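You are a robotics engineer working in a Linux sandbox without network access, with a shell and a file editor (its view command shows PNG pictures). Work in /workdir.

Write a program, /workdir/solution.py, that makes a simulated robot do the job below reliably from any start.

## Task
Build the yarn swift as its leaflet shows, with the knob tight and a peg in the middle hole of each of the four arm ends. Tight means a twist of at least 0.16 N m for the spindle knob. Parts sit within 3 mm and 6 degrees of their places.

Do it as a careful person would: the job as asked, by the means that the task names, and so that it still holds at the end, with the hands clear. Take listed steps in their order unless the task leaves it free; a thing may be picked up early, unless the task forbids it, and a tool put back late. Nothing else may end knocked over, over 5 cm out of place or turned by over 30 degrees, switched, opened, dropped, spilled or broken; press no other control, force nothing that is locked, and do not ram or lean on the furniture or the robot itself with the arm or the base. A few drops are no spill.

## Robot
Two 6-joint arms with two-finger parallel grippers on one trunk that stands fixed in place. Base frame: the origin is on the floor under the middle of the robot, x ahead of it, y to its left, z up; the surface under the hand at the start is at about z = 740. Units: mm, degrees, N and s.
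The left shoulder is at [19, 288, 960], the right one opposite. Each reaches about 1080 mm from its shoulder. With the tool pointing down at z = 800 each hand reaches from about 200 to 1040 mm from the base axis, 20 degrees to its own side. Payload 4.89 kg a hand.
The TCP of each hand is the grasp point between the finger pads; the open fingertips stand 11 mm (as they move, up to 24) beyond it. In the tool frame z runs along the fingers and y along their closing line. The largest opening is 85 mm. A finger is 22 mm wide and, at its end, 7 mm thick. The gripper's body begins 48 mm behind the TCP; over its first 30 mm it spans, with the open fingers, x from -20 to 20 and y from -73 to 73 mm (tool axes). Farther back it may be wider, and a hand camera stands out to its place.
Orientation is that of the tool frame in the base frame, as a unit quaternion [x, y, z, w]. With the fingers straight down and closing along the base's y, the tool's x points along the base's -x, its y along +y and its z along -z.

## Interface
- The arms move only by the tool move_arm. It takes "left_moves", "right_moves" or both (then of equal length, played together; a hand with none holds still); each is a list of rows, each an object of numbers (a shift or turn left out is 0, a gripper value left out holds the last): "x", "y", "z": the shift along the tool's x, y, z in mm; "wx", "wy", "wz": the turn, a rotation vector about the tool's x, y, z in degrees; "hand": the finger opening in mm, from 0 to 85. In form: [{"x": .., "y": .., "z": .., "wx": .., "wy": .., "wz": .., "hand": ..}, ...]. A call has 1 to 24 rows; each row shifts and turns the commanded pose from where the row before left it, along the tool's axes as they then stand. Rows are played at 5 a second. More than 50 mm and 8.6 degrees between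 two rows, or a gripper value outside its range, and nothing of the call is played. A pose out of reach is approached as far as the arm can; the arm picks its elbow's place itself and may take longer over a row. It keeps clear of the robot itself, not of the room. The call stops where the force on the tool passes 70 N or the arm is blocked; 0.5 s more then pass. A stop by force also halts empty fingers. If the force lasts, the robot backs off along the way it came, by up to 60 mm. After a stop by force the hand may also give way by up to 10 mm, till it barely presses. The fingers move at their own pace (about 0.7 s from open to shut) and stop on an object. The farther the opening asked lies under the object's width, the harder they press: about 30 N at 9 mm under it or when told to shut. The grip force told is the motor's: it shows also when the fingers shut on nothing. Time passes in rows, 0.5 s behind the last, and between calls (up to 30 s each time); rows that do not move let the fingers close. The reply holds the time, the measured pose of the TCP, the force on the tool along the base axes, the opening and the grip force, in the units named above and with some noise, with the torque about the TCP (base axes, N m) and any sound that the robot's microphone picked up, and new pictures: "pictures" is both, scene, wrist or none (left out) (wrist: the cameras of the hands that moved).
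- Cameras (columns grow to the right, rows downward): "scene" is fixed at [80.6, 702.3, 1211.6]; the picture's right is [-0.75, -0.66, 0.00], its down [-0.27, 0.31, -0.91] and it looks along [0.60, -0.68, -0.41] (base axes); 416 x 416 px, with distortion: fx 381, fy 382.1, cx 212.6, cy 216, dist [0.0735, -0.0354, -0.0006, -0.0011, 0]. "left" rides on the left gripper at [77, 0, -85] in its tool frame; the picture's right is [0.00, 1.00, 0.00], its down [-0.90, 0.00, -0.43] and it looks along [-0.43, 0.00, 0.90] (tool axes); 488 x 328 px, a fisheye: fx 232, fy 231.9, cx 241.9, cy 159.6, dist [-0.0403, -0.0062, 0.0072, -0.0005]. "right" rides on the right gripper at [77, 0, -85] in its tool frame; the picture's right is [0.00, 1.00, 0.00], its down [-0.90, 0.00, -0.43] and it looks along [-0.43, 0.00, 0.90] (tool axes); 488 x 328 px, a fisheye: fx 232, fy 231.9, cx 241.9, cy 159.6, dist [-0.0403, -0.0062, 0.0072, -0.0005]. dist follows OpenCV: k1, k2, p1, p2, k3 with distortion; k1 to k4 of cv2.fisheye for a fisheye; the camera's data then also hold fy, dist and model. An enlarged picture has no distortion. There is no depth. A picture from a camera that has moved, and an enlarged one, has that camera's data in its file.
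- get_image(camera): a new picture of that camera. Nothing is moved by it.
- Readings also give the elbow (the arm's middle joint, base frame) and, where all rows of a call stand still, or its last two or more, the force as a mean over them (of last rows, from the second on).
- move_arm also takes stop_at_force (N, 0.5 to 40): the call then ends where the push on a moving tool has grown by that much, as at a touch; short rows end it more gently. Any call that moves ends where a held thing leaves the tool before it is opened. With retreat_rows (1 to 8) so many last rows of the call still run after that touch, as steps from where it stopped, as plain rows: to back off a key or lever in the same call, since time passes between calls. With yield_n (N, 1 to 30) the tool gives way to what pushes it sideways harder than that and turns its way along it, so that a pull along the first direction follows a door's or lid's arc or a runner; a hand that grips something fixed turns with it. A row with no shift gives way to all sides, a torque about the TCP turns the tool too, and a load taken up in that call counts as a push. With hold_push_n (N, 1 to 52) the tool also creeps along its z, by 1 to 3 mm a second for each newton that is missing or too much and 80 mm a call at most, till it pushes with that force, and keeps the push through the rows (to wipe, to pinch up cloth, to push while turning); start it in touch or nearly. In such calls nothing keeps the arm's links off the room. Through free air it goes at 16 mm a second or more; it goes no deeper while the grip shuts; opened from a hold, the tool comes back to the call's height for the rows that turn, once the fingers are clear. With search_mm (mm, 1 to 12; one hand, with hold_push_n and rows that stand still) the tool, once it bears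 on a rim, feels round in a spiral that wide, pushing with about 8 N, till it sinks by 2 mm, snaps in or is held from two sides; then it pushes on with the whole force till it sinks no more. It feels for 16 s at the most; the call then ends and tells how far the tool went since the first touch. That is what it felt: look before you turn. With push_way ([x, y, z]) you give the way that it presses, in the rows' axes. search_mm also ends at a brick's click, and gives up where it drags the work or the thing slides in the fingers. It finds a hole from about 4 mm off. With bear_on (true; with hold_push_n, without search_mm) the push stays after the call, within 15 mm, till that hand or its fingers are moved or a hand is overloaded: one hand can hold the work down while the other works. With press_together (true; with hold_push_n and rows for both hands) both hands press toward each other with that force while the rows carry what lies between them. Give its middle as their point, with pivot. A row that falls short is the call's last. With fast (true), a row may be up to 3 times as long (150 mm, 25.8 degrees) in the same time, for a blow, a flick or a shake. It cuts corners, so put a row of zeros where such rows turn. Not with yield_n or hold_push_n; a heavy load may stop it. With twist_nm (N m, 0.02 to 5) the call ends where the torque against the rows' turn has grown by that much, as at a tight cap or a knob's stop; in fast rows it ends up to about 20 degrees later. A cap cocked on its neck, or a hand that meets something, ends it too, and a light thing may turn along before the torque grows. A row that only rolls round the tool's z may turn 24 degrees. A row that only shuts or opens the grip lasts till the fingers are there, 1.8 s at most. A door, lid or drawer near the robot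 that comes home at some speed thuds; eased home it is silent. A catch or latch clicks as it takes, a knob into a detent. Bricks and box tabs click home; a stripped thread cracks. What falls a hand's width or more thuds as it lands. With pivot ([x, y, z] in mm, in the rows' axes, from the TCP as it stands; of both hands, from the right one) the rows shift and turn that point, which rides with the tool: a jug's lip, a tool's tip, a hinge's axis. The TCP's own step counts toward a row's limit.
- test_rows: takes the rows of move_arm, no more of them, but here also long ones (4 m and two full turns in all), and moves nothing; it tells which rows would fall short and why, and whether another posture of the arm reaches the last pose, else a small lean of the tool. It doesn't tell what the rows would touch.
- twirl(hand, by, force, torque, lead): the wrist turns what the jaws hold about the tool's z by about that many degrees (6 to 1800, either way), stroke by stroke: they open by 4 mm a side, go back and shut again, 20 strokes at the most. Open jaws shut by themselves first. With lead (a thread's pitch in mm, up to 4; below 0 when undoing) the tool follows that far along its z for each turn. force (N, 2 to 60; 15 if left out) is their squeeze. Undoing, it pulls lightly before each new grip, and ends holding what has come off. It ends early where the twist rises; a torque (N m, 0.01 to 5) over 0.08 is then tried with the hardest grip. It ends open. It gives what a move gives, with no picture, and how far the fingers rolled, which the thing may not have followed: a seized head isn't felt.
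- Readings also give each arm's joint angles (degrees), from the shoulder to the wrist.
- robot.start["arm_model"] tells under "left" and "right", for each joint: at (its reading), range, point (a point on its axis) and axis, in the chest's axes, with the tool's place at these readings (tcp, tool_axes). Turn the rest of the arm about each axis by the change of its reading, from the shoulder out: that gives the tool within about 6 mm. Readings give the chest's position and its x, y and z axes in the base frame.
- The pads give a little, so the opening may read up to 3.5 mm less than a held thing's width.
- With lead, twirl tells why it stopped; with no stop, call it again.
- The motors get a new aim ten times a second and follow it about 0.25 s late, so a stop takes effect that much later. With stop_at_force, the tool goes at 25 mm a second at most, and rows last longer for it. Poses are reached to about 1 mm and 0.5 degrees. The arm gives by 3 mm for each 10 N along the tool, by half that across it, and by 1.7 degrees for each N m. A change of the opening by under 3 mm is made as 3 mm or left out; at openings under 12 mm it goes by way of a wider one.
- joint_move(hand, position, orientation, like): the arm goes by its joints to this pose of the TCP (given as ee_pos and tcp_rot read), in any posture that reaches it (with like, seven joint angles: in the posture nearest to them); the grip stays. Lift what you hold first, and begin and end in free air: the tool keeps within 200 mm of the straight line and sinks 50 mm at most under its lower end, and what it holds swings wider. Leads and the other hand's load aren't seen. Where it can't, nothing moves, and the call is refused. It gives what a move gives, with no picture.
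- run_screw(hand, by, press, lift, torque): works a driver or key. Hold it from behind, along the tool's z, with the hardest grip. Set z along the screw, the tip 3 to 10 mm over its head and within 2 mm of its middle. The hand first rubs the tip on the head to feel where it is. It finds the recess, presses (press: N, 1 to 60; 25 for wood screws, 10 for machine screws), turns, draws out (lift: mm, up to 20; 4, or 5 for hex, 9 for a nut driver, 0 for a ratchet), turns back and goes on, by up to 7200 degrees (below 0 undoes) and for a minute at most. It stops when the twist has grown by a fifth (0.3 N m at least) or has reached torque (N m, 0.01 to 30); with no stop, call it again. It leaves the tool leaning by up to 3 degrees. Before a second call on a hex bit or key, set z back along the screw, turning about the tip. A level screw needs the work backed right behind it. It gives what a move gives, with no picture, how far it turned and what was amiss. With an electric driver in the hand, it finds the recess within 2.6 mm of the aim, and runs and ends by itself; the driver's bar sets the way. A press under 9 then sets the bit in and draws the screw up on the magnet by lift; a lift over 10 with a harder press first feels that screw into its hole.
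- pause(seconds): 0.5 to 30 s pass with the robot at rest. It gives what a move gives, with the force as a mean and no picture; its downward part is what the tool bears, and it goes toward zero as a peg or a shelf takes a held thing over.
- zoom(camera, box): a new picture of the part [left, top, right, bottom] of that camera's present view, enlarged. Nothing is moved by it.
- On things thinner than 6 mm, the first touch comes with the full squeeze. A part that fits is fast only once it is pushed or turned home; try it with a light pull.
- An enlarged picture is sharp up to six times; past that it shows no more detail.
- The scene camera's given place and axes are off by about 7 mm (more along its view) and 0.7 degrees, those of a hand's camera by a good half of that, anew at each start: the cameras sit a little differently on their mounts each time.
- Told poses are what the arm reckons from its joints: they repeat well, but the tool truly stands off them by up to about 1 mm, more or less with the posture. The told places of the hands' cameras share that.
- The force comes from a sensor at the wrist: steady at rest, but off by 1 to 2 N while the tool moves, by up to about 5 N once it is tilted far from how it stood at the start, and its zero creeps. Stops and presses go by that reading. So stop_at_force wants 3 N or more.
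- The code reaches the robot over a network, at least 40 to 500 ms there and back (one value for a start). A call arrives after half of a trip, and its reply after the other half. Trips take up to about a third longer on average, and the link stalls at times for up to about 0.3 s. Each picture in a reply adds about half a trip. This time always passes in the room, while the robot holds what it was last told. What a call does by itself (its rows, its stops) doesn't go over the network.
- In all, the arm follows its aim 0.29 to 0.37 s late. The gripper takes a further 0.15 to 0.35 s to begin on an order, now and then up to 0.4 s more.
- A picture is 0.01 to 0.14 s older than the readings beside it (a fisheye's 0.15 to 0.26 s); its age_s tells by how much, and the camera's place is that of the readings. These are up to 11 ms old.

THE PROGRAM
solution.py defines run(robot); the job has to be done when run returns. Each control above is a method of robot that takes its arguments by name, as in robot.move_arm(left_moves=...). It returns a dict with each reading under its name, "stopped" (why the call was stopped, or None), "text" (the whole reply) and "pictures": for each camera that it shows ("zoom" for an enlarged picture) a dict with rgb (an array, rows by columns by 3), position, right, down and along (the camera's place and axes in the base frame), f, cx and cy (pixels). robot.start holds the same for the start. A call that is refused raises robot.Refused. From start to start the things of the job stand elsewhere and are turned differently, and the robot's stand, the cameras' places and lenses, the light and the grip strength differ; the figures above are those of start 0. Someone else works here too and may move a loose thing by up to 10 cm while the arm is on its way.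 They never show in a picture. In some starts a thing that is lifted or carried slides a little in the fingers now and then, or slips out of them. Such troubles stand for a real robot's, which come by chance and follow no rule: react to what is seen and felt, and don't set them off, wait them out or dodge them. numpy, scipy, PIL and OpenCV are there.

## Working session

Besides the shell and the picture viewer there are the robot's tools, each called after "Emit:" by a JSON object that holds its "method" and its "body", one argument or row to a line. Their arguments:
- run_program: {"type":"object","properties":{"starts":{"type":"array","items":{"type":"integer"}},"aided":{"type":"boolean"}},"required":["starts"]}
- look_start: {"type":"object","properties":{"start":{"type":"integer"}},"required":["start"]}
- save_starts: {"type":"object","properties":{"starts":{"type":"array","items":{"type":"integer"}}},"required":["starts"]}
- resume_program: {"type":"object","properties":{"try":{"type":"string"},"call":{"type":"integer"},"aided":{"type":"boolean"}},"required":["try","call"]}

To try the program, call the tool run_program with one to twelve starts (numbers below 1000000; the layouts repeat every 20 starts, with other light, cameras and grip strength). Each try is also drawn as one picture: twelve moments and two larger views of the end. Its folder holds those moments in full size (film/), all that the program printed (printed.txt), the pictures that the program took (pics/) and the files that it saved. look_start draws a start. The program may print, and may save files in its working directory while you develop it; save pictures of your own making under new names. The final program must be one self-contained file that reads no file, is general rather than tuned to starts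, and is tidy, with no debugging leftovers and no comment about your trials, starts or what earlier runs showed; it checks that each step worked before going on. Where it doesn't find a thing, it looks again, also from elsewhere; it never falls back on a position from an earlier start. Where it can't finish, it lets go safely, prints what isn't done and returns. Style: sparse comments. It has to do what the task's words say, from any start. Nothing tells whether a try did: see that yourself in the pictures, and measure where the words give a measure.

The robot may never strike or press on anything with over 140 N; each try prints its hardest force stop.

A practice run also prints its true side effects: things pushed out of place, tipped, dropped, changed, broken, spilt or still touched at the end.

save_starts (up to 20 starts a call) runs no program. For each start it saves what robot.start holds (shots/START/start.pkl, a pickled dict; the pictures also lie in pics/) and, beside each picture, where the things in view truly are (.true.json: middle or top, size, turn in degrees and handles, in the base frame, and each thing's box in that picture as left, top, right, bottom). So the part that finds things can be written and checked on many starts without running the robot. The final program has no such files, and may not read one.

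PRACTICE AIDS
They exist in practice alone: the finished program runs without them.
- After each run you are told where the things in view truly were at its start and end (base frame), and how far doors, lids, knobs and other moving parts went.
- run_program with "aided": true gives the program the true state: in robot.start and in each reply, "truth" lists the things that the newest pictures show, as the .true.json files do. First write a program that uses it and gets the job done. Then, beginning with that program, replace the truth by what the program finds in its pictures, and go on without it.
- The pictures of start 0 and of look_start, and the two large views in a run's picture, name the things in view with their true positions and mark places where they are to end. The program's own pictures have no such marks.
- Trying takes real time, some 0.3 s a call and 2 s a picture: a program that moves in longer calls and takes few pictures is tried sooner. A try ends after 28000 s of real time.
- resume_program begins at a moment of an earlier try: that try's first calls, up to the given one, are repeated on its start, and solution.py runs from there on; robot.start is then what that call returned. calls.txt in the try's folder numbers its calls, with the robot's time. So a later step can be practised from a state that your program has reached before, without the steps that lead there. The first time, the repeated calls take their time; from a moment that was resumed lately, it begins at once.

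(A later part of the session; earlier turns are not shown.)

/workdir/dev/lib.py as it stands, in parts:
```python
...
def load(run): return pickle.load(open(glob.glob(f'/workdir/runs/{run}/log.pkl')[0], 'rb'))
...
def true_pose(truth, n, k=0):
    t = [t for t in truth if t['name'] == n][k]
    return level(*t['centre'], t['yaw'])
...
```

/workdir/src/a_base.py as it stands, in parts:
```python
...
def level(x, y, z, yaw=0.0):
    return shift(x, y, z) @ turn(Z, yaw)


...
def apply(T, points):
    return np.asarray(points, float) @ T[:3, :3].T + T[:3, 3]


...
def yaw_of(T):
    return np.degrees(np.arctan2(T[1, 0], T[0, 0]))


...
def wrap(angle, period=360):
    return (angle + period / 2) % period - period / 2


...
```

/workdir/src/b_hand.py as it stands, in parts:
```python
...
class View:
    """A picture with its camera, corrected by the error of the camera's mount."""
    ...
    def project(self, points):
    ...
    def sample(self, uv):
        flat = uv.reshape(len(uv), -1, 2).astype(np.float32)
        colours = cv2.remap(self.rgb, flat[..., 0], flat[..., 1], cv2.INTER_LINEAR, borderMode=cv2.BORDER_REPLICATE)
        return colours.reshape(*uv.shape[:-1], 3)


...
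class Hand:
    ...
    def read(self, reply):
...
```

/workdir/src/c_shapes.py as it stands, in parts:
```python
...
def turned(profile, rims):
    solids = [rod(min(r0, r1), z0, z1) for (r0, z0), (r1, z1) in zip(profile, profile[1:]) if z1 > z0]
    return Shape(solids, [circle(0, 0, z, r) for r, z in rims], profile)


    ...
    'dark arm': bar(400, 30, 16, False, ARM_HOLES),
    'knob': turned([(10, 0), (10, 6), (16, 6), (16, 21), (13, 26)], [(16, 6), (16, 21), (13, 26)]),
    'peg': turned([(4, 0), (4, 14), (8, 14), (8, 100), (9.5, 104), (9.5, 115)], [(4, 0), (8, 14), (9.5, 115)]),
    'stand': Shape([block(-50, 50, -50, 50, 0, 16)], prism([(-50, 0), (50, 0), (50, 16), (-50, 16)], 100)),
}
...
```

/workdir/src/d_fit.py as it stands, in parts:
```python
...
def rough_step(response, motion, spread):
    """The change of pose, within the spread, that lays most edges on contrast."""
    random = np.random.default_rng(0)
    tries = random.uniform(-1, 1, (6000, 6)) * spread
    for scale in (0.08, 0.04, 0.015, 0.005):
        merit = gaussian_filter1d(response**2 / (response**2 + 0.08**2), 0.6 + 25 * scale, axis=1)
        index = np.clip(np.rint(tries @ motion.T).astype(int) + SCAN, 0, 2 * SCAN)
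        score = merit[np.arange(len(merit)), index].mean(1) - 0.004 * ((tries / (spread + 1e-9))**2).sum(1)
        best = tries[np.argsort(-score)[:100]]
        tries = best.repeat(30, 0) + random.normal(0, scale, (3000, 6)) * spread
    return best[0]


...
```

```bash
cd /workdir; cat dev/collect.py; cat layouts.txt; ls runs | tail -30; cat dev/mosaic.py
```

```text
import pickle, time
LOG = []
def keep(name, v, side, truth=None):
    LOG.append(dict(name=name, cam='zoom' if 'model' not in v.picture else side, side=side, pic=v.picture, tool=v.tool, truth=truth))
def run(robot):
    t0 = time.time()
    H = {s: Hand(robot, s) for s in ('left', 'right')}
    truth = robot.start['truth']
    def T(n): 
        t = [t for t in truth if t['name'] == n][0]
        return level(*t['centre'], t['yaw'])
    B = T('swift board'); B = level(*B[:2,3], 0, wrap(yaw_of(B)+90))
    try:
        for s, sg in (('left',1),('right',-1)):
            H[s].move(B @ level(-40, sg*210, 1050) @ DOWN, settle=2)
        for s in H: keep('survey', H[s].look(), s, truth)
        print('survey', time.time()-t0)
        for s, sg in (('left',1),('right',-1)):
            h = H[s]; o = H['right' if sg > 0 else 'left']
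            o.move(B @ level(-100, -sg*420, 1020) @ DOWN)
            P = T('pale swift arm'); e = sg*np.sign(P[1,0])
            holes = apply(P, [[e*k, 0, 8] for k in (110,145,180)])
            for yaw, x, y, z in ((-90,70,40,170),(0,70,-40,170),(90,70,40,170),(90,30,0,75),(0,30,0,75),(-90,30,0,75)):
                h.move(level(*holes[1], yaw) @ DOWN @ shift(-x,-y,-z), settle=2)
                keep(f'cal {yaw} {z}', h.zoom(holes, 14), s)
            h.move(shift(z=100) @ h.aim)
            print('cal', time.time()-t0, robot.pause(seconds=.5)['clock'])
            for n, half in ((('cross foot',130),('bearing collar',30),('pale swift arm',130)) if sg > 0 else (('dark swift arm',130),('spindle knob',30),('spindle foot',130))):
                P = T(n); G = level(*P[:2,3], 930, wrap(yaw_of(P), 180) if half > 50 else 0) @ DOWN @ shift(-36 if half > 50 else 0)
                if posture(s, G)[0] > 800: continue
                h.move(G, settle=2, opening=50)
                keep(n, h.look(), s)
                keep(n, h.zoom(apply(P, [[-half,-30,0],[half,30,0],[-half,30,0],[half,-30,0]]), 10), s)
            if sg < 0:
                c = np.mean([t['centre'] for t in truth if t['name'] == 'swift peg'], 0)
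                h.move(level(*c[:2], 960) @ DOWN @ shift(-50), settle=2, opening=85)
                keep('pegs', h.look(), s); keep('pegs', h.zoom(np.r_[c+ring(8)*60+50*Z, c+ring(8)*70-50*Z]), s)
        print('end', time.time()-t0)
    finally:
        pickle.dump(LOG, open('log.pkl', 'wb'))
0 [545.6, 129.1, 1011.3] [506.1, -328.3, 1061.8] [  80.6  702.3 1211.6]
 | spindle foot 786,3 y80 | cross foot 677,273 y92 | bearing collar 597,314 y39 | pale arm 526,248 y-89 | dark arm 595,-135 y-89 | peg 691,-213 y-89 | peg 692,-273 y-89 | peg 751,-212 y-89 | peg 752,-272 y-89 | spindle knob 667,-95 y-16 | board 665,61 y-89[820.0, 340.0, 27.0]
1 [543.3, 137.1, 1032.7] [530.8, -352.2, 1092.4] [ 226.6  707.5 1182.5]
 | spindle foot 887,-127 y89 | cross foot 851,212 y-86 | bearing collar 732,284 y-125 | pale arm 625,200 y-90 | dark arm 683,-185 y-90 | peg 777,-266 y-90 | peg 776,-326 y-90 | peg 837,-266 y-90 | peg 836,-326 y-90 | spindle knob 748,-137 y74 | board 759,9 y-90
2 [531.5, 178.3, 1090.3] [538.5, -267.1, 1014.7] [  56.1 -476.3 1272.5]
 | spindle foot 802,-34 y86 | cross foot 655,480 y-118 | bearing collar 778,370 y-100 | pale arm 521,350 y-91 | dark arm 577,-36 y-91 | peg 670,-117 y-91 | peg 670,-177 y-91 | peg 730,-118 y-91 | peg 729,-178 y-91 | spindle knob 632,23 y-90 | board 654,158 y-91
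3 [582.2, 144.5, 1032.6] [588.1, -393.2, 1047.1] [   6.5  674.6 1158.5]
 | spindle foot 747,-21 y65 | cross foot 747,302 y86 | bearing collar 609,251 y-84 | pale arm 513,192 y-90 | dark arm 562,-2 y-91 | peg 668,-273 y-90 | peg 668,-333 y-90 | peg 728,-273 y-90 | peg 728,-333 y-90 | spindle knob 639,-147 y119 | board 648,2 y-90 | leaflet 968,153 y-90
4 [699.5, 291.7, 1006.5] [665.6, -377.9, 1048.9] [ 203.7 -686.5 1074.1]
 | spindle foot 883,69 y-77 | cross foot 791,358 y-93 | bearing collar 894,313 y-43 | pale arm 634,254 y-91 | dark arm 691,-132 y-91 | peg 784,-213 y-91 | peg 784,-273 y-91 | peg 844,-213 y-91 | peg 844,-273 y-91 | spindle knob 748,-118 y88 | board 767,63 y-91 | leaflet 1076,157 y-91
5 [650.4, 376.1, 1009.7] [670.6, -212.4, 1004.6] [  16.4  838.  1070.3]
 | spindle foot 670,237 y5 | cross foot 645,415 y-90 | bearing collar 583,481 y72 | pale arm 475,350 y-90 | dark arm 536,-35 y-90 | peg 630,-115 y-90 | peg 630,-175 y-90 | peg 690,-115 y-90 | peg 690,-175 y-90 | spindle knob 590,-33 y-35 | leaflet 925,264 y-92 | board 610,160 y-90 ??{'name': 'yellow baby jumper', 'centre': [922.0, -109.0, 769.0], 'corners': [[833.0, -151.0, 749.0], [992.0, -219.0, 749.0], [1016.0, -128.0, 750.0], [894.0, -29.0, 746.0]], 'top_z': 834.0, 'own_corners': [[881.0, -38.0, 746.0], [988.0, -220.0, 749.0], [973.0, -80.0, 748.0], [965.0, -81.0, 745.0]], 'lies_open': 0.21, 'neck': [959.0, -52.0, 759.0], 'box': [238, 212, 329, 276]} | finishing basket 925,-125 y-90
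6 [532.5, 175.6, 1074.1] [683.3, -275.3, 1000.4] [ 126.1  798.2 1060. ]
 | spindle foot 721,81 y-130 | cross foot 699,395 y-154 | bearing collar 712,261 y-55 | pale arm 525,250 y-90 | dark arm 586,-135 y-90 | peg 680,-215 y-90 | peg 680,-275 y-90 | peg 740,-215 y-90 | peg 740,-275 y-90 | spindle knob 636,-125 y-98 ??{'name': 'yellow baby jumper', 'centre': [972.0, -209.0, 769.0], 'corners': [[883.0, -251.0, 749.0], [1042.0, -319.0, 749.0], [1066.0, -228.0, 750.0], [944.0, -129.0, 746.0]], 'top_z': 834.0, 'own_corners': [[931.0, -138.0, 746.0], [1038.0, -320.0, 749.0], [1023.0, -180.0, 748.0], [1015.0, -181.0, 745.0]], 'lies_open': 0.21, 'neck': [1009.0, -152.0, 759.0], 'box': [226, 230, 316, 286]} | board 660,60 y-90 | finishing basket 975,-225 y-90
7 [519.3, 209.6, 1044.4] [654.0, -209.6, 1018.1] [ 117.4 -493.1 1191.6]
 | spindle foot 867,166 y94 | cross foot 770,414 y94 | bearing collar 708,436 y-170 | pale arm 615,295 y-88 | dark arm 687,-88 y-88 | peg 783,-165 y-88 | peg 785,-225 y-88 | peg 843,-164 y-88 | peg 845,-224 y-88 | spindle knob 768,-67 y115 | board 756,109 y-88
8 [652.1, 333.2, 1096.8] [631.0, -345.6, 1053.9] [  64.6  700.1 1185.8]
 | spindle foot 826,63 y122 | cross foot 822,410 y-56 | bearing collar 686,377 y-31 | pale arm 619,295 y-89 | dark arm 689,-88 y-89 | peg 784,-166 y-89 | peg 786,-226 y-89 | peg 844,-165 y-89 | peg 846,-225 y-89 | spindle knob 768,-91 y-89 | board 758,108 y-89
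9 [584.6, 319.5, 1097.4] [624.8, -204.7, 992.1] [ 566.6  901.  1292. ]
 | spindle foot 905,171 y-83 | cross foot 794,412 y12 | bearing collar 798,307 y-149 | pale arm 632,303 y-90 | dark arm 690,-83 y-90 | peg 784,-164 y-90 | peg 783,-224 y-90 | peg 844,-164 y-90 | peg 843,-224 y-90 | spindle knob 765,-56 y142 | board 766,112 y-90
10 [532.4, 175.6, 1089.1] [564.7, -300.2, 1066.8] [ 144.5 -709.1 1179.6]
 | spindle foot 715,-30 y-94 | cross foot 711,299 y-104 | bearing collar 573,268 y87 | pale arm 520,190 y-89 | dark arm 590,-194 y-89 | peg 686,-271 y-89 | peg 687,-331 y-89 | peg 746,-270 y-89 | peg 747,-330 y-89 | spindle knob 669,-197 y-89 | board 659,3 y-89
11 [514.2, 223.7, 1098.3] [636.8, -350.1, 999.0] [ 259.9 -717.  1095.1]
 | spindle foot 802,38 y70 | cross foot 760,346 y-104 | bearing collar 660,318 y-74 | pale arm 575,250 y-90 | dark arm 636,-135 y-90 | peg 730,-215 y-90 | peg 730,-275 y-90 | peg 790,-215 y-90 | peg 790,-275 y-90 | spindle knob 718,-162 y136 | board 710,60 y-90
12 [586.2, 231.1, 1031.3] [370.0, -635.2, 1043.5] [ -21.2  666.5 1311.9]
 | spindle foot 798,50 y-45 | cross foot 801,348 y-75 | bearing collar 707,336 y-59 | pale arm 613,240 y-90 | dark arm 675,-145 y-90 | peg 769,-225 y-90 | peg 769,-285 y-90 | peg 829,-225 y-90 | peg 829,-285 y-90 | spindle knob 724,-97 y-166 | board 748,50 y-90
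13 [611.8, 107.2, 1017.6] [611.7, -422.5, 1056.0] [  125.1 -1166.5  1203.2]
 | spindle foot 716,84 y-98 | cross foot 642,215 y-91 | bearing collar 585,277 y-85 | pale arm 470,154 y-91 | dark arm 523,-232 y-91 | peg 616,-314 y-91 | peg 615,-374 y-91 | peg 676,-315 y-91 | peg 675,-375 y-91 | spindle knob 587,-218 y13 | board 602,-39 y-91 | leaflet 916,130 y-89 ??{'name': 'yellow baby jumper', 'centre': [922.0, -309.0, 769.0], 'corners': [[833.0, -351.0, 749.0], [992.0, -419.0, 749.0], [1016.0, -328.0, 750.0], [894.0, -229.0, 746.0]], 'top_z': 834.0, 'own_corners': [[881.0, -238.0, 746.0], [988.0, -420.0, 749.0], [973.0, -280.0, 748.0], [965.0, -281.0, 745.0]], 'lies_open': 0.21, 'neck': [959.0, -252.0, 759.0], 'box': [244, 218, 325, 272]} | finishing basket 925,-325 y-90
14 [665.3, 218.5, 1061.3] [494.5, -264.8, 1062.0] [ 131.   734.5 1163.2]
 | spindle foot 911,19 y-86 | cross foot 843,315 y80 | bearing collar 740,322 y-89 | pale arm 629,295 y-89 | dark arm 695,-90 y-89 | peg 790,-168 y-89 | peg 790,-228 y-89 | peg 850,-168 y-89 | peg 850,-228 y-89 | spindle knob 774,-94 y-89 | board 766,106 y-89
15 [698.2, 398.6, 1003.0] [639.4, -145.9, 1001.5] [ 228.4  884.8 1207.6]
 | spindle foot 755,170 y-43 | cross foot 731,424 y-88 | bearing collar 652,366 y103 | pale arm 564,353 y-88 | dark arm 638,-29 y-88 | peg 735,-106 y-88 | peg 737,-166 y-88 | peg 795,-104 y-88 | peg 797,-164 y-88 | spindle knob 717,-32 y-88 | board 705,168 y-88 | leaflet 1022,305 y-92 ??{'name': 'yellow baby jumper', 'centre': [1022.0, -109.0, 769.0], 'corners': [[933.0, -151.0, 749.0], [1092.0, -219.0, 749.0], [1116.0, -128.0, 750.0], [994.0, -29.0, 746.0]], 'top_z': 834.0, 'own_corners': [[981.0, -38.0, 746.0], [1088.0, -220.0, 749.0], [1073.0, -80.0, 748.0], [1065.0, -81.0, 745.0]], 'lies_open': 0.21, 'neck':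 [1059.0, -52.0, 759.0], 'box': [212, 268, 293, 308]}
16 [534.1, 169.7, 1051.4] [570.0, -315.3, 993.4] [ 198.  -652.4 1284.2]
 | spindle foot 703,18 y-70 | cross foot 656,354 y-93 | bearing collar 779,295 y-140 | pale arm 521,234 y-89 | dark arm 588,-150 y-89 | peg 684,-229 y-89 | peg 684,-289 y-89 | peg 744,-228 y-89 | peg 744,-288 y-89 | spindle knob 664,-173 y-74 | board 659,46 y-89
17 [549.6, 106.2, 1059.6] [577.2, -384.5, 1029.4] [ 106.8 1054.4 1349.3]
 | spindle foot 774,-12 y101 | cross foot 770,269 y110 | bearing collar 634,315 y-177 | pale arm 514,199 y-90 | dark arm 578,-186 y-90 | peg 672,-265 y-90 | peg 673,-325 y-90 | peg 732,-265 y-90 | peg 733,-325 y-90 | spindle knob 657,-190 y-90 | board 650,10 y-90
18 [583.2, 280.3, 1092.4] [516.2, -218.2, 1063.9] [  85.8 -550.7 1209.5]
 | spindle foot 724,83 y-120 | cross foot 690,365 y-91 | bearing collar 758,366 y41 | pale arm 518,304 y-91 | dark arm 570,-82 y-91 | peg 663,-164 y-91 | peg 661,-224 y-91 | peg 723,-166 y-91 | peg 721,-226 y-91 | spindle knob 661,-106 y-81 | board 649,111 y-91
19 [540.1, 149.6, 1079.3] [606.2, -343.2, 1102.1] [ 310.3  888.1 1075.6]
 | spindle foot 670,169 y-100 | cross foot 618,389 y-19 | bearing collar 507,261 y25 | pale arm 440,78 y-88 | dark arm 531,-152 y-88 | peg 627,-229 y-88 | peg 629,-289 y-88 | peg 687,-227 y-88 | peg 689,-287 y-88 | spindle knob 590,-154 y-54 | board 599,46 y-88 | leaflet 909,198 y-93
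002_start5
003_start9
004_start0
005_start0
006_start0
007_start0
008_start0
009_start0
010_start1
011_start0
012_start0
013_start0
014_start0
015_start0
016_start0
017_start0
018_start0
019_start0
020_start0
021_start0
022_start1
022_start10
022_start12
022_start16
022_start3
022_start5
022_start6
022_start9
import sys,pickle,cv2,numpy as np
def mosaic(ims,names,cols=4,size=488):
    out=[]
    for im,n in zip(ims,names):
        s=size/max(im.shape[:2]); im=cv2.resize(im,None,fx=s,fy=s,interpolation=cv2.INTER_AREA if s<1 else cv2.INTER_CUBIC)
        c=np.zeros((size,size,3),np.uint8); c[:im.shape[0],:im.shape[1]]=im[:size,:size]
        cv2.putText(c,str(n),(4,16),0,.5,(0,255,0),1); out.append(c)
    while len(out)%cols: out.append(np.zeros_like(out[0]))
    return np.vstack([np.hstack(out[i:i+cols]) for i in range(0,len(out),cols)])
if __name__=='__main__':
    L=pickle.load(open(sys.argv[1],'rb'))
    if len(sys.argv)>2: L=[l for l in L if eval(sys.argv[2],dict(n=l['name'],cam=l['cam']))]
    cv2.imwrite('/workdir/m.png',mosaic([l['pic']['rgb'][:,:,::-1].copy() for l in L],[l['name'] for l in L]))
```

```bash
cd /workdir; cat > /tmp/v.py <<'E'
exec(open('/workdir/dev/lib.py').read())
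ims=[];names=[]
for r in ('022_start1','022_start5','022_start9','022_start12'):
    for l in load(r):
        if l['name']=='survey': ims.append(l['pic']['rgb']); names.append(r+l['side'])
ims2=[cv2.resize(i,None,fx=1,fy=1) for i in ims]
rows=[np.hstack(ims2[i:i+4]) for i in (0,4)]
cv2.imwrite('m.png', np.vstack(rows)[:,:,::-1])
E
python3 /tmp/v.py; ls start0/pics shots/0 shots/0/pics
```

```text
shots/0:
pics
start.pkl

shots/0/pics:
000_left.json
000_left.png
000_left.true.json
000_right.json
000_right.png
000_right.true.json
000_scene.json
000_scene.png
000_scene.true.json

start0/pics:
000_left.json
000_left.png
000_right.json
000_right.png
000_scene.json
000_scene.png
```

View /workdir/m.png

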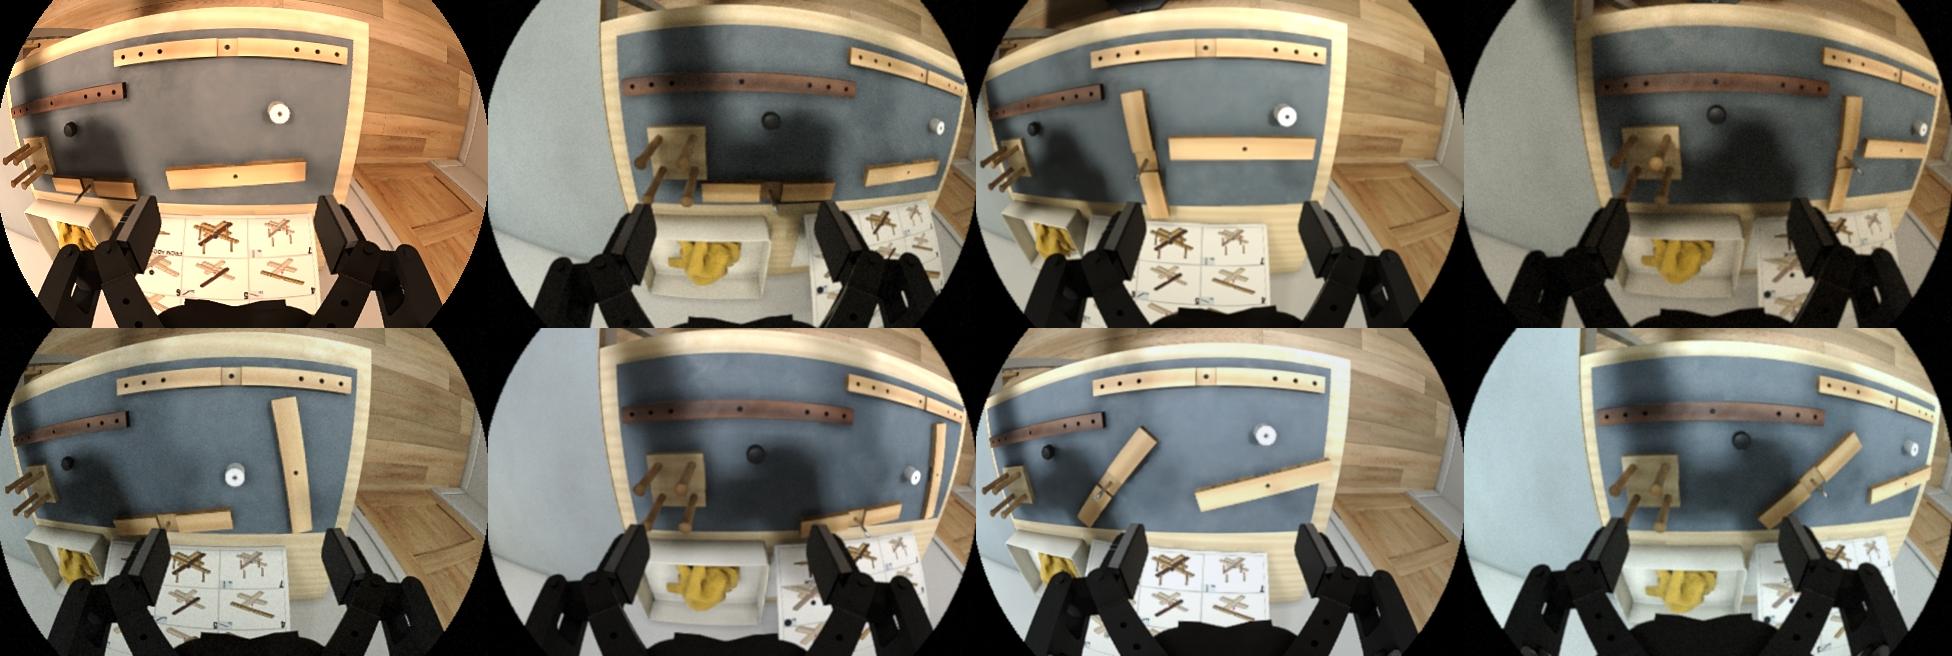

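View /workdir/start0/pics/000_scene.png

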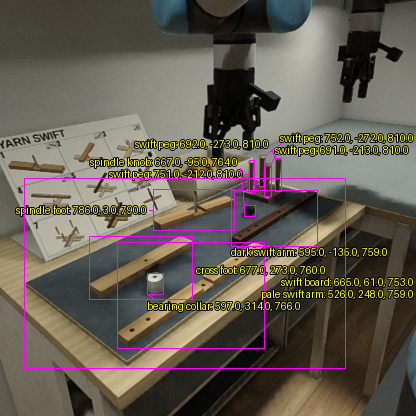

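```bash
cd /workdir; cat dev/explib.py; cat dev/exp_assemble.py; echo ------; cat dev/exp_knob.py; echo -----; cat dev/exp_peg.py
```

```text
import numpy as np, cv2, pickle
from scipy.spatial.transform import Rotation as Rot
np.set_printoptions(precision=2, suppress=True, linewidth=200)
def down(yaw):
    return Rot.from_euler('z', yaw, degrees=True).as_matrix() @ np.diag([-1., 1, -1])
class H:
    def __init__(s, robot, side):
        s.r, s.side = robot, side
        s.note(robot.start); s.sync()
    def sync(s):
        s.cp, s.cR = s.p.copy(), s.R.copy()
    def note(s, r):
        s.last = r
        k = s.side
        if k+'_ee_pos' in r:
            s.p = np.array(r[k+'_ee_pos']); s.R = Rot.from_quat(r[k+'_tcp_rot']).as_matrix()
            s.F = np.array(r[k+'_contact_force']); s.M = np.array(r[k+'_moment']); s.w = r[k+'_width']; s.g = r[k+'_gripper_force']; s.q = r.get(k+'_joint angles')
        return r
    def extra(s, r):
        return [l for l in r['text'].split('\n') if not l.startswith(('left','right','chest','clock'))]
    def rows(s, rows, **kw):
        return s.note(s.r.move_arm(**{s.side+'_moves': rows}, **kw))
    def go(s, p, R=None, step=45., hand=None, say=False, free=True, **kw):
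        R = s.cR if R is None else R
        p = np.array(p, float)
        rv = Rot.from_matrix(s.cR.T @ R).as_rotvec()
        th = np.linalg.norm(rv); sg = 1 if s.side=='left' else -1
        if abs(ik(s.side, p, s.cR)[1] - sg*np.degrees(rv[2])) > 180: rv = rv*(1-2*np.pi/th)
        n = int(max(1, np.ceil(np.linalg.norm(p-s.cp)/step), np.ceil(np.degrees(np.linalg.norm(rv))/8)))
        rows = []; Rc = s.cR; d = (p-s.cp)/n
        for i in range(n):
            t = Rc.T @ d; w = np.degrees(rv/n)
            rows.append(dict(x=t[0], y=t[1], z=t[2], wx=w[0], wy=w[1], wz=w[2]))
            if hand is not None: rows[-1]['hand'] = hand
            Rc = Rc @ Rot.from_rotvec(rv/n).as_matrix()
        rows = [{k: float(v) for k, v in r.items()} for r in rows]
        for i in range(0, n, 24):
            r = s.rows(rows[i:i+24], **kw)
            if r['stopped']: break
        s.cp, s.cR = p, R
        if say or r['stopped'] or np.linalg.norm(s.p-p) > 2: print(s.side, 'go', p, 'err', s.p-p, np.degrees(Rot.from_matrix(s.R @ R.T).as_rotvec()), 'F', s.F, 'M', s.M, 'w', s.w, s.g, 'j7', s.q[6], r['stopped'], r.get('clock'), s.extra(r))
        if r['stopped'] or np.linalg.norm(s.p-p) > 3 and free: s.sync()
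        elif free:
            s.cp = p+.3*(s.p-p); s.cR = Rot.from_rotvec(.4*Rot.from_matrix(s.R@R.T).as_rotvec()).as_matrix()@R
        return r
    def grip(s, w):
        r = s.rows([dict(hand=w)])
        print(s.side, 'grip', w, s.w, s.g, s.F, s.M, s.p)
        return r
LOG = []
def keep(name, r, h=None):
    for c, p in r['pictures'].items():
        LOG.append(dict(name=name, cam=c, pic=p, p=None if h is None else h.p.copy(), R=None if h is None else h.R.copy(), side=h and h.side, truth=r.get('truth')))
    pickle.dump(LOG, open('log.pkl', 'wb'))
def project(pic, X):
    X = np.atleast_2d(X) - pic['position']
    c = X @ np.array([pic['right'], pic['down'], pic['along']]).T
    if pic.get('model') == 'fisheye':
        r = np.hypot(c[:, 0], c[:, 1]); t = np.arctan2(r, c[:, 2]); k = pic['dist']
        s = t*(1+k[0]*t**2+k[1]*t**4+k[2]*t**6+k[3]*t**8)/np.maximum(r, 1e-9)
    else:
        s = 1/c[:, 2]
    return np.c_[pic['cx']+pic['f']*c[:, 0]*s, pic['cy']+pic.get('fy', pic['f'])*c[:, 1]*s]
def thing(r, name):
    return [t for t in r['truth'] if t['name'] == name]

def shot(h, name, X=None, half=45):
    r = h.r.get_image(camera=h.side); keep(name, r, h)
    if X is not None:
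        pic = r['pictures'][h.side]
        for x in np.atleast_2d(X):
            u, v = project(pic, x)[0]
            keep(name+'_z', h.r.zoom(camera=h.side, box=[int(max(0,u-half)), int(max(0,v-half)), int(min(488,u+half)), int(min(328,v+half))]), h)
    return r
def side(robot, name, X, half=35):
    pic = robot.start['pictures']['scene'] if 'scene' in robot.start['pictures'] else robot.get_image(camera='scene')['pictures']['scene']
    u, v = project(pic, X)[0]
    r = robot.zoom(camera='scene', box=[int(max(0,u-half)), int(max(0,v-half)), int(min(416,u+half)), int(min(416,v+half))]); keep(name, r)
    return r
def say_truth(robot, *names):
    r = robot.get_image(camera='scene')
    for t in r['truth']:
        if t['name'] in names: print('   TRUTH', t)
    return r
Z = np.array([0,0,1.])

def ik(side, p, R):
    sg = 1 if side == 'left' else -1
    w = np.array(p, float) - 242*R[:, 2] - [60, 420*sg, 960]
    a = np.arctan2(w[1], w[0]) + sg*np.arcsin(134/np.hypot(w[0], w[1]))
    out, n = np.array([np.cos(a), np.sin(a), 0]), np.array([-np.sin(a), np.cos(a), 0])
    d = np.cross(n, R[:, 2]); d /= -np.linalg.norm(d)
    e = w - 100*d
    return np.hypot(e@out, e[2]), sg*np.degrees(np.arctan2(-R[:, 1]@d, -R[:, 0]@d))
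def still(h):
    r = h.rows([dict(z=0)]*3); return np.array(r[h.side+'_mean force'])
def path(h, pts, **kw):
    rows = []; c = h.cp.copy()
    for p in pts:
        t = h.cR.T@(p-c); rows.append(dict(x=float(t[0]), y=float(t[1]), z=float(t[2]))); c = np.array(p, float)
    r = h.rows(rows, **kw); h.cp = c
    return r
def lower(h, z, push=3):
    F0 = still(h)
    for k in range(4):
        r = h.go([*h.cp[:2], z], step=2, free=False, stop_at_force=3)
        if not r['stopped'] or h.p[2] < z+3.5: break
        r = h.rows([dict(z=0)]*2, hold_push_n=push, search_mm=2); print('SEARCH', h.p, h.F, h.extra(r), r['clock']); h.sync()
        if h.p[2] < z+3.5: break
    return h.p
def run(robot):
    L, Rr = H(robot,'left'), H(robot,'right')
    def TT(n, h=None):
        t = thing(robot.get_image(camera=h.side if h else 'scene'), n)[0]
        return np.array(t['centre']), t['yaw']
    def near(y, to=0): return (y-to+90)%180-90+to
    C = np.array([664., 20, 0]); Y = -45
    def pick(h, name, off, w, tcpz, yaw=None, up=910):
        for k in range(4):
            c, y = TT(name); R = down(near(y, 0) if yaw is None else yaw)
            g = c - off*R[:,0]; g[2] = tcpz
            h.go([*h.cp[:2], 930]); h.go([*g[:2], 930], R, hand=w+14); h.go(g+90*Z, R)
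            if np.linalg.norm(TT(name, h)[0]-c) > 2: print('moved'); continue
            h.go(g+45*Z, R)
            if np.linalg.norm(TT(name, h)[0]-c) > 2: print('moved'); continue
            h.go(g, R, step=15); h.grip(w-12)
            if h.go([*g[:2], up], R, step=20)['stopped']: continue
            return
    def put(h, name, off, w, yaw, z):
        C[:2] = TT('spindle foot', h)[0][:2]
        R = down(yaw); g = C - off*R[:,0]
        h.go(g+910*Z, R); h.go(g+870*Z+[3,3,0], R); h.go(g+863*Z, R)
        say_truth(robot, name)
        print(name, lower(h, z-1))
        side(robot, name, C+800*Z)
        h.grip(w+12); h.go(h.cp+90*Z); say_truth(robot, name, 'spindle foot'); shot(h, name+' done', C+790*Z, 60)
    h = Rr
    pick(h, 'dark swift arm', 32, 30, 777, -89, 787); h.go([520,-195,787], down(-89)); h.go([520,-195,777], step=4); h.grip(44); h.go(h.cp+90*Z)
    pick(h, 'spindle foot', 36, 40, 777)
    R = down(Y); g = C-36*R[:,0]
    h.go(g+800*Z, R); h.go(g+780*Z, R, step=10); h.go(g+776*Z, R, step=1, free=False); h.grip(54); h.go(g+900*Z); shot(h, 'spindle placed', C+790*Z, 60)
    h.go([600,-330,950], down(0))
    c, Y = TT('spindle foot'); C[:2] = c[:2]; Y = near(Y, -45); print(C, Y)
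    h = L
    pick(h, 'cross foot', 36, 40, 777); put(h, 'cross foot', 36, 40, Y+90, 776)
    pick(h, 'bearing collar', 0, 32, 782, 0); put(h, 'bearing collar', 0, 32, 0, 799)
    pick(h, 'pale swift arm', 32, 30, 777); put(h, 'pale swift arm', 32, 30, Y, 824)
    h.go([550,330,950], down(0))
    h = Rr
    pick(h, 'dark swift arm', 32, 30, 777); put(h, 'dark swift arm', 32, 30, Y+90, 824)
    pick(h, 'spindle knob', 0, 32, 781, -90)
    C[:2] = TT('spindle foot', h)[0][:2]
    h.go(C+885*Z, down(0)); h.go(C+868*Z, down(0)); h.go(C+868*Z, down(0)); shot(h, 'knob held', h.p-10*Z, 70); side(robot, 'knob', C+830*Z, 30)
    say_truth(robot, 'spindle knob', 'spindle foot')
------
import time
def run(robot):
    robot.start.update(robot.pause(seconds=.5))
    L, h = H(robot,'left'), H(robot,'right')
    robot.start['pictures'] = robot.get_image(camera='scene')['pictures']
    C = np.array([662.4, 18.3, 0.])
    h.go(C+855*Z, down(-120))
    h.rows([dict(wz=-22.)]*10); h.sync()
    print(h.p, h.q)
    h.go(C+847*Z, down(100)); print(h.p, h.q)
    h.grip(18)
    for k in range(12):
        t = time.time()
        r = h.rows([dict(wz=5)]*4, twist_nm=.25)
        print('ROLL', h.p, h.F, h.M, h.w, h.q[6], r['stopped'], h.extra(r), r['clock'], time.time()-t)
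        say_truth(robot, 'spindle knob', 'spindle foot')
        if r['stopped']: break
    r = h.note(robot.pause(seconds=1)); print(h.p, h.F, h.M, h.q[6])
    side(robot, 'after', C+825*Z, 20)
-----
import time
def run(robot):
    robot.start.update(robot.pause(seconds=.5))
    L, h = H(robot,'left'), H(robot,'right')
    robot.start['pictures'] = robot.get_image(camera='scene')['pictures']
    def pegs():
        r = robot.get_image(camera='right')
        print('    ', [(t['name'][:5], t['centre'], t['yaw'], t['tilt'], t['foot_top_z']) for t in r['truth'] if t['name'] in ('pale swift arm','spindle foot') or t['name']=='swift peg' and t['centre'][2] > 830])
        return r
    P = np.array([738., -106, 0])
    a = np.radians(-58); out = np.array([np.cos(a), np.sin(a), 0]); ax = np.cross(Z, out)
    Q = Rot.from_rotvec(ax*np.radians(5.5)).as_matrix()
    tip = h.p + 83*h.R[:,2]
    h.go(tip + Q@(h.p-tip), Q@h.cR, step=2, free=False); print(h.p, h.F); pegs()
    for k in range(12):
        r = h.rows([dict(z=2.),dict(z=0),dict(z=0)])
        print(k, h.p, r['right_mean force'], h.M, h.extra(r)); pegs()
        if k%3 == 2: side(robot, str(k), P+830*Z, 25)
        if r['right_mean force'][2] > 18: break
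    side(robot, 'end', P+830*Z, 25)
    h.rows([dict(z=-3.)]*4); print(h.p, h.F); pegs()
    h.grip(30); pegs(); side(robot, 'end', P+830*Z, 25)
```

```bash
cd /workdir; python3 - <<'E'
import json,glob
for s in (3,5,15):
    seen=set()
    for f in glob.glob(f'shots/{s}/pics/*.true.json'):
        d=json.load(open(f)); d=d if isinstance(d,list) else d.get('things',d)
        for t in d:
            if t['name'] in ('leaflet','swift board','finishing basket') and t['name'] not in seen or ('leaf' in t['name'] and t['name'] not in seen):
                seen.add(t['name']); print(s,t)
E
ls runs/021_start0 runs/019_start0; tail -30 runs/021_start0/printed.txt
```

```text
3 {'name': 'swift board', 'centre': [648.0, 2.0, 753.0], 'size': [820.0, 340.0, 27.0], 'yaw': -90.0, 'tilt': 0, 'foot_top_z': [740.0, 767.0], 'box': [36, 205, 357, 363]}
3 {'name': 'swift leaflet', 'centre': [968.0, 153.0, 873.0], 'size': [420.0, 193.0, 265.0], 'yaw': -90.0, 'tilt': 0, 'foot_top_z': [740.0, 1005.0], 'box': [6, 138, 184, 274]}
5 {'name': 'swift leaflet', 'centre': [925.0, 264.0, 873.0], 'size': [420.0, 193.0, 265.0], 'yaw': -92.0, 'tilt': 0, 'foot_top_z': [740.0, 1005.0], 'box': [-5, 132, 172, 271]}
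5 {'name': 'swift board', 'centre': [610.0, 160.0, 753.0], 'size': [820.0, 340.0, 27.0], 'yaw': -90.0, 'tilt': 0, 'foot_top_z': [740.0, 767.0], 'box': [-6, 210, 346, 368]}
5 {'name': 'finishing basket', 'centre': [925.0, -125.0, 780.0], 'size': [300.0, 230.0, 80.0], 'yaw': -90.0, 'tilt': 0, 'foot_top_z': [740.0, 820.0], 'box': [158, 181, 243, 227]}
15 {'name': 'swift board', 'centre': [705.0, 168.0, 753.0], 'size': [820.0, 340.0, 27.0], 'yaw': -88.0, 'tilt': 0, 'foot_top_z': [740.0, 767.0], 'box': [22, 178, 326, 377]}
15 {'name': 'swift leaflet', 'centre': [1022.0, 305.0, 873.0], 'size': [420.0, 193.0, 265.0], 'yaw': -92.0, 'tilt': 0, 'foot_top_z': [740.0, 1005.0], 'box': [-5, 115, 166, 275]}
runs/019_start0:
calls.txt
film
film.png
log.pkl
pics
printed.txt
solution.py

runs/021_start0:
calls.txt
film
film.png
log.pkl
pics
printed.txt
solution.py
[ 742.6 -112.6  883.9] [-0.5  0.7  1.6]
     [('spind', [662.0, 17.0, 790.0], -60.0, 0, [751.0, 830.0]), ('pale ', [662.0, 17.0, 808.0], 122.0, 5, [784.0, 833.0]), ('swift', [742.0, -111.0, 857.0], -45.0, 6, [799.0, 916.0])]
0 [ 742.5 -112.4  882.5] [-0.52, 0.47, 2.94] [ 0.06 -0.02  0.  ] []
     [('spind', [662.0, 17.0, 790.0], -60.0, 0, [751.0, 830.0]), ('pale ', [662.0, 17.0, 808.0], 122.0, 5, [782.0, 835.0]), ('swift', [741.0, -111.0, 856.0], -45.0, 6, [797.0, 914.0])]
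1 [ 742.5 -112.2  880.6] [-0.35, 0.37, 3.95] [0.1  0.   0.01] []
     [('spind', [662.0, 17.0, 790.0], -60.0, 0, [751.0, 830.0]), ('pale ', [662.0, 17.0, 808.0], 122.0, 6, [781.0, 836.0]), ('swift', [741.0, -111.0, 854.0], -45.0, 6, [795.0, 912.0])]
2 [ 742.4 -112.   879. ] [-0.42, 0.37, 4.42] [0.12 0.06 0.  ] []
     [('spind', [662.0, 17.0, 790.0], -60.0, 0, [751.0, 830.0]), ('pale ', [662.0, 17.0, 808.0], 122.0, 6, [780.0, 836.0]), ('swift', [741.0, -110.0, 852.0], -45.0, 6, [794.0, 911.0])]
3 [ 742.6 -111.6  877.4] [-0.42, 0.47, 4.87] [0.1  0.01 0.  ] []
     [('spind', [662.0, 17.0, 790.0], -60.0, 0, [751.0, 830.0]), ('pale ', [662.0, 17.0, 808.0], 122.0, 6, [780.0, 836.0]), ('swift', [742.0, -110.0, 851.0], -45.0, 6, [792.0, 909.0])]
4 [ 741.9 -111.7  874.9] [-0.22, 0.88, 4.58] [0.07 0.02 0.01] []
     [('spind', [662.0, 17.0, 790.0], -60.0, 0, [751.0, 830.0]), ('pale ', [662.0, 17.0, 808.0], 122.0, 6, [781.0, 836.0]), ('swift', [741.0, -110.0, 848.0], -45.0, 6, [790.0, 907.0])]
5 [ 742.1 -111.4  873.2] [-0.34, 0.7, 4.86] [0.05 0.05 0.01] []
     [('spind', [662.0, 17.0, 790.0], -60.0, 0, [751.0, 830.0]), ('pale ', [662.0, 17.0, 808.0], 122.0, 6, [780.0, 836.0]), ('swift', [741.0, -110.0, 847.0], -45.0, 6, [788.0, 905.0])]
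6 [ 742.1 -111.6  871.7] [-0.19, 0.41, 5.96] [0.1  0.06 0.03] []
     [('spind', [662.0, 17.0, 790.0], -60.0, 0, [751.0, 830.0]), ('pale ', [662.0, 17.0, 808.0], 122.0, 6, [780.0, 837.0]), ('swift', [741.0, -110.0, 845.0], -44.0, 6, [787.0, 903.0])]
7 [ 742.6 -111.3  871. ] [-0.2, 0.27, 8.44] [0.06 0.1  0.04] []
     [('spind', [662.0, 17.0, 791.0], -60.0, 0, [751.0, 830.0]), ('pale ', [662.0, 17.0, 808.0], 122.0, 6, [779.0, 838.0]), ('swift', [741.0, -110.0, 844.0], -44.0, 6, [786.0, 903.0])]
8 [ 742.6 -111.3  870.4] [-0.4, 0.41, 11.02] [0.05 0.15 0.03] []
     [('spind', [662.0, 17.0, 791.0], -60.0, 0, [751.0, 830.0]), ('pale ', [662.0, 17.0, 808.0], 122.0, 6, [778.0, 838.0]), ('swift', [742.0, -110.0, 844.0], -44.0, 6, [785.0, 902.0])]
9 [ 742.5 -111.1  869.8] [0.58, -1.05, 13.79] [0.09 0.07 0.  ] []
     [('spind', [662.0, 17.0, 791.0], -60.0, 0, [751.0, 830.0]), ('pale ', [662.0, 17.0, 808.0], 122.0, 7, [777.0, 839.0]), ('swift', [741.0, -110.0, 843.0], -45.0, 6, [785.0, 902.0])]
10 [ 742.4 -111.3  869.3] [0.75, -1.18, 15.93] [0.13 0.07 0.  ] []
     [('spind', [662.0, 17.0, 791.0], -60.0, 0, [751.0, 830.0]), ('pale ', [662.0, 17.0, 808.0], 122.0, 7, [777.0, 840.0]), ('swift', [741.0, -110.0, 843.0], -45.0, 6, [784.0, 901.0])]
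11 [ 743.  -110.9  868.7] [0.43, -1.31, 18.86] [0.12 0.11 0.03] []
     [('spind', [662.0, 17.0, 791.0], -60.0, 0, [751.0, 830.0]), ('pale ', [662.0, 17.0, 808.0], 122.0, 7, [776.0, 841.0]), ('swift', [742.0, -109.0, 842.0], -45.0, 6, [784.0, 901.0])]
[ 741.8 -111.7  872.4] [0.1 0.2 3.1]
     [('spind', [662.0, 17.0, 790.0], -60.0, 0, [751.0, 830.0]), ('pale ', [662.0, 17.0, 808.0], 122.0, 5, [781.0, 835.0]), ('swift', [741.0, -110.0, 846.0], -45.0, 6, [788.0, 904.0])]
right grip 30 30.4 0.0 [-0.1  0.2  1. ] [-0.01 -0.02  0.  ] [ 742.1 -111.4  871.4]
     [('spind', [662.0, 17.0, 790.0], -60.0, 0, [751.0, 829.0]), ('pale ', [662.0, 17.0, 807.0], 121.0, 1, [794.0, 821.0]), ('swift', [739.0, -108.0, 855.0], -45.0, 3, [797.0, 913.0])]
```

```bash
cd /workdir; python3 - <<'E'
import re
s=open('src/c_shapes.py').read()
s=s.replace("""    'knob': turned([(10, 0), (10, 6), (16, 6), (16, 21), (13, 26)], [(16, 6), (16, 21), (13, 26)]),
    'peg': turned([(4, 0), (4, 14), (8, 14), (8, 100), (9.5, 104), (9.5, 115)], [(4, 0), (8, 14), (9.5, 115)]),
""","""    'knob': turned([(9, 0), (9, 5), (15, 7), (16, 19), (13, 26)], [(13, 26)]),
    'peg': turned([(4, 0), (4, 14), (7.5, 14), (7.5, 102), (9.5, 107), (9.5, 111), (6, 115)], [(7.5, 14), (9.5, 111)]),
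""")
open('src/c_shapes.py','w').write(s)
s=open('src/d_fit.py').read()
s=s.replace("""        tries = best.repeat(30, 0) + random.normal(0, scale, (3000, 6)) * spread
""","""        tries = best.repeat(30, 0) + random.normal(0, scale, (3000, 6)) * spread
        tries = np.where(random.random(tries.shape) < 0.08, random.uniform(-1, 1, tries.shape) * spread, tries)
""")
open('src/d_fit.py','w').write(s)
E
cat > /tmp/v.py <<'E'
exec(open('/workdir/dev/lib.py').read())
def ortho(view, frame, xs, ys, z):
    grid = apply(frame, np.stack(np.meshgrid(xs, ys, [z], indexing='ij'), -1)[:, :, 0])
    return np.log(view.sample(view.project(grid))+6)
rows=[]
for r in ('022_start1','022_start5','022_start12'):
    L=load(r); B=true_pose(L[0]['truth'],'swift board'); B=level(*B[:2,3],0,wrap(yaw_of(B)+90))
    for l in L:
        if l['name']=='survey':
            o=ortho(View(l['pic']),B,np.arange(-200,201,2.),np.arange(-440,441,2.),767)
            m=np.median(o[20:-20,20:-20].reshape(-1,3),0); o=o-m
            g=lambda w,k: np.repeat(np.clip(128+k*(o@w),0,255)[...,None],3,2)
            rows.append(np.hstack([np.clip(np.exp(o+m)*1.3,0,255),g([-.35,1.35,-1],200),g([1,-2,1],200),g([0,0,1.],80)]))
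cv2.imwrite('m.png', np.vstack(rows)[:,:,::-1].astype(np.uint8))
E
python3 /tmp/v.py
```

```text
(no output)
```

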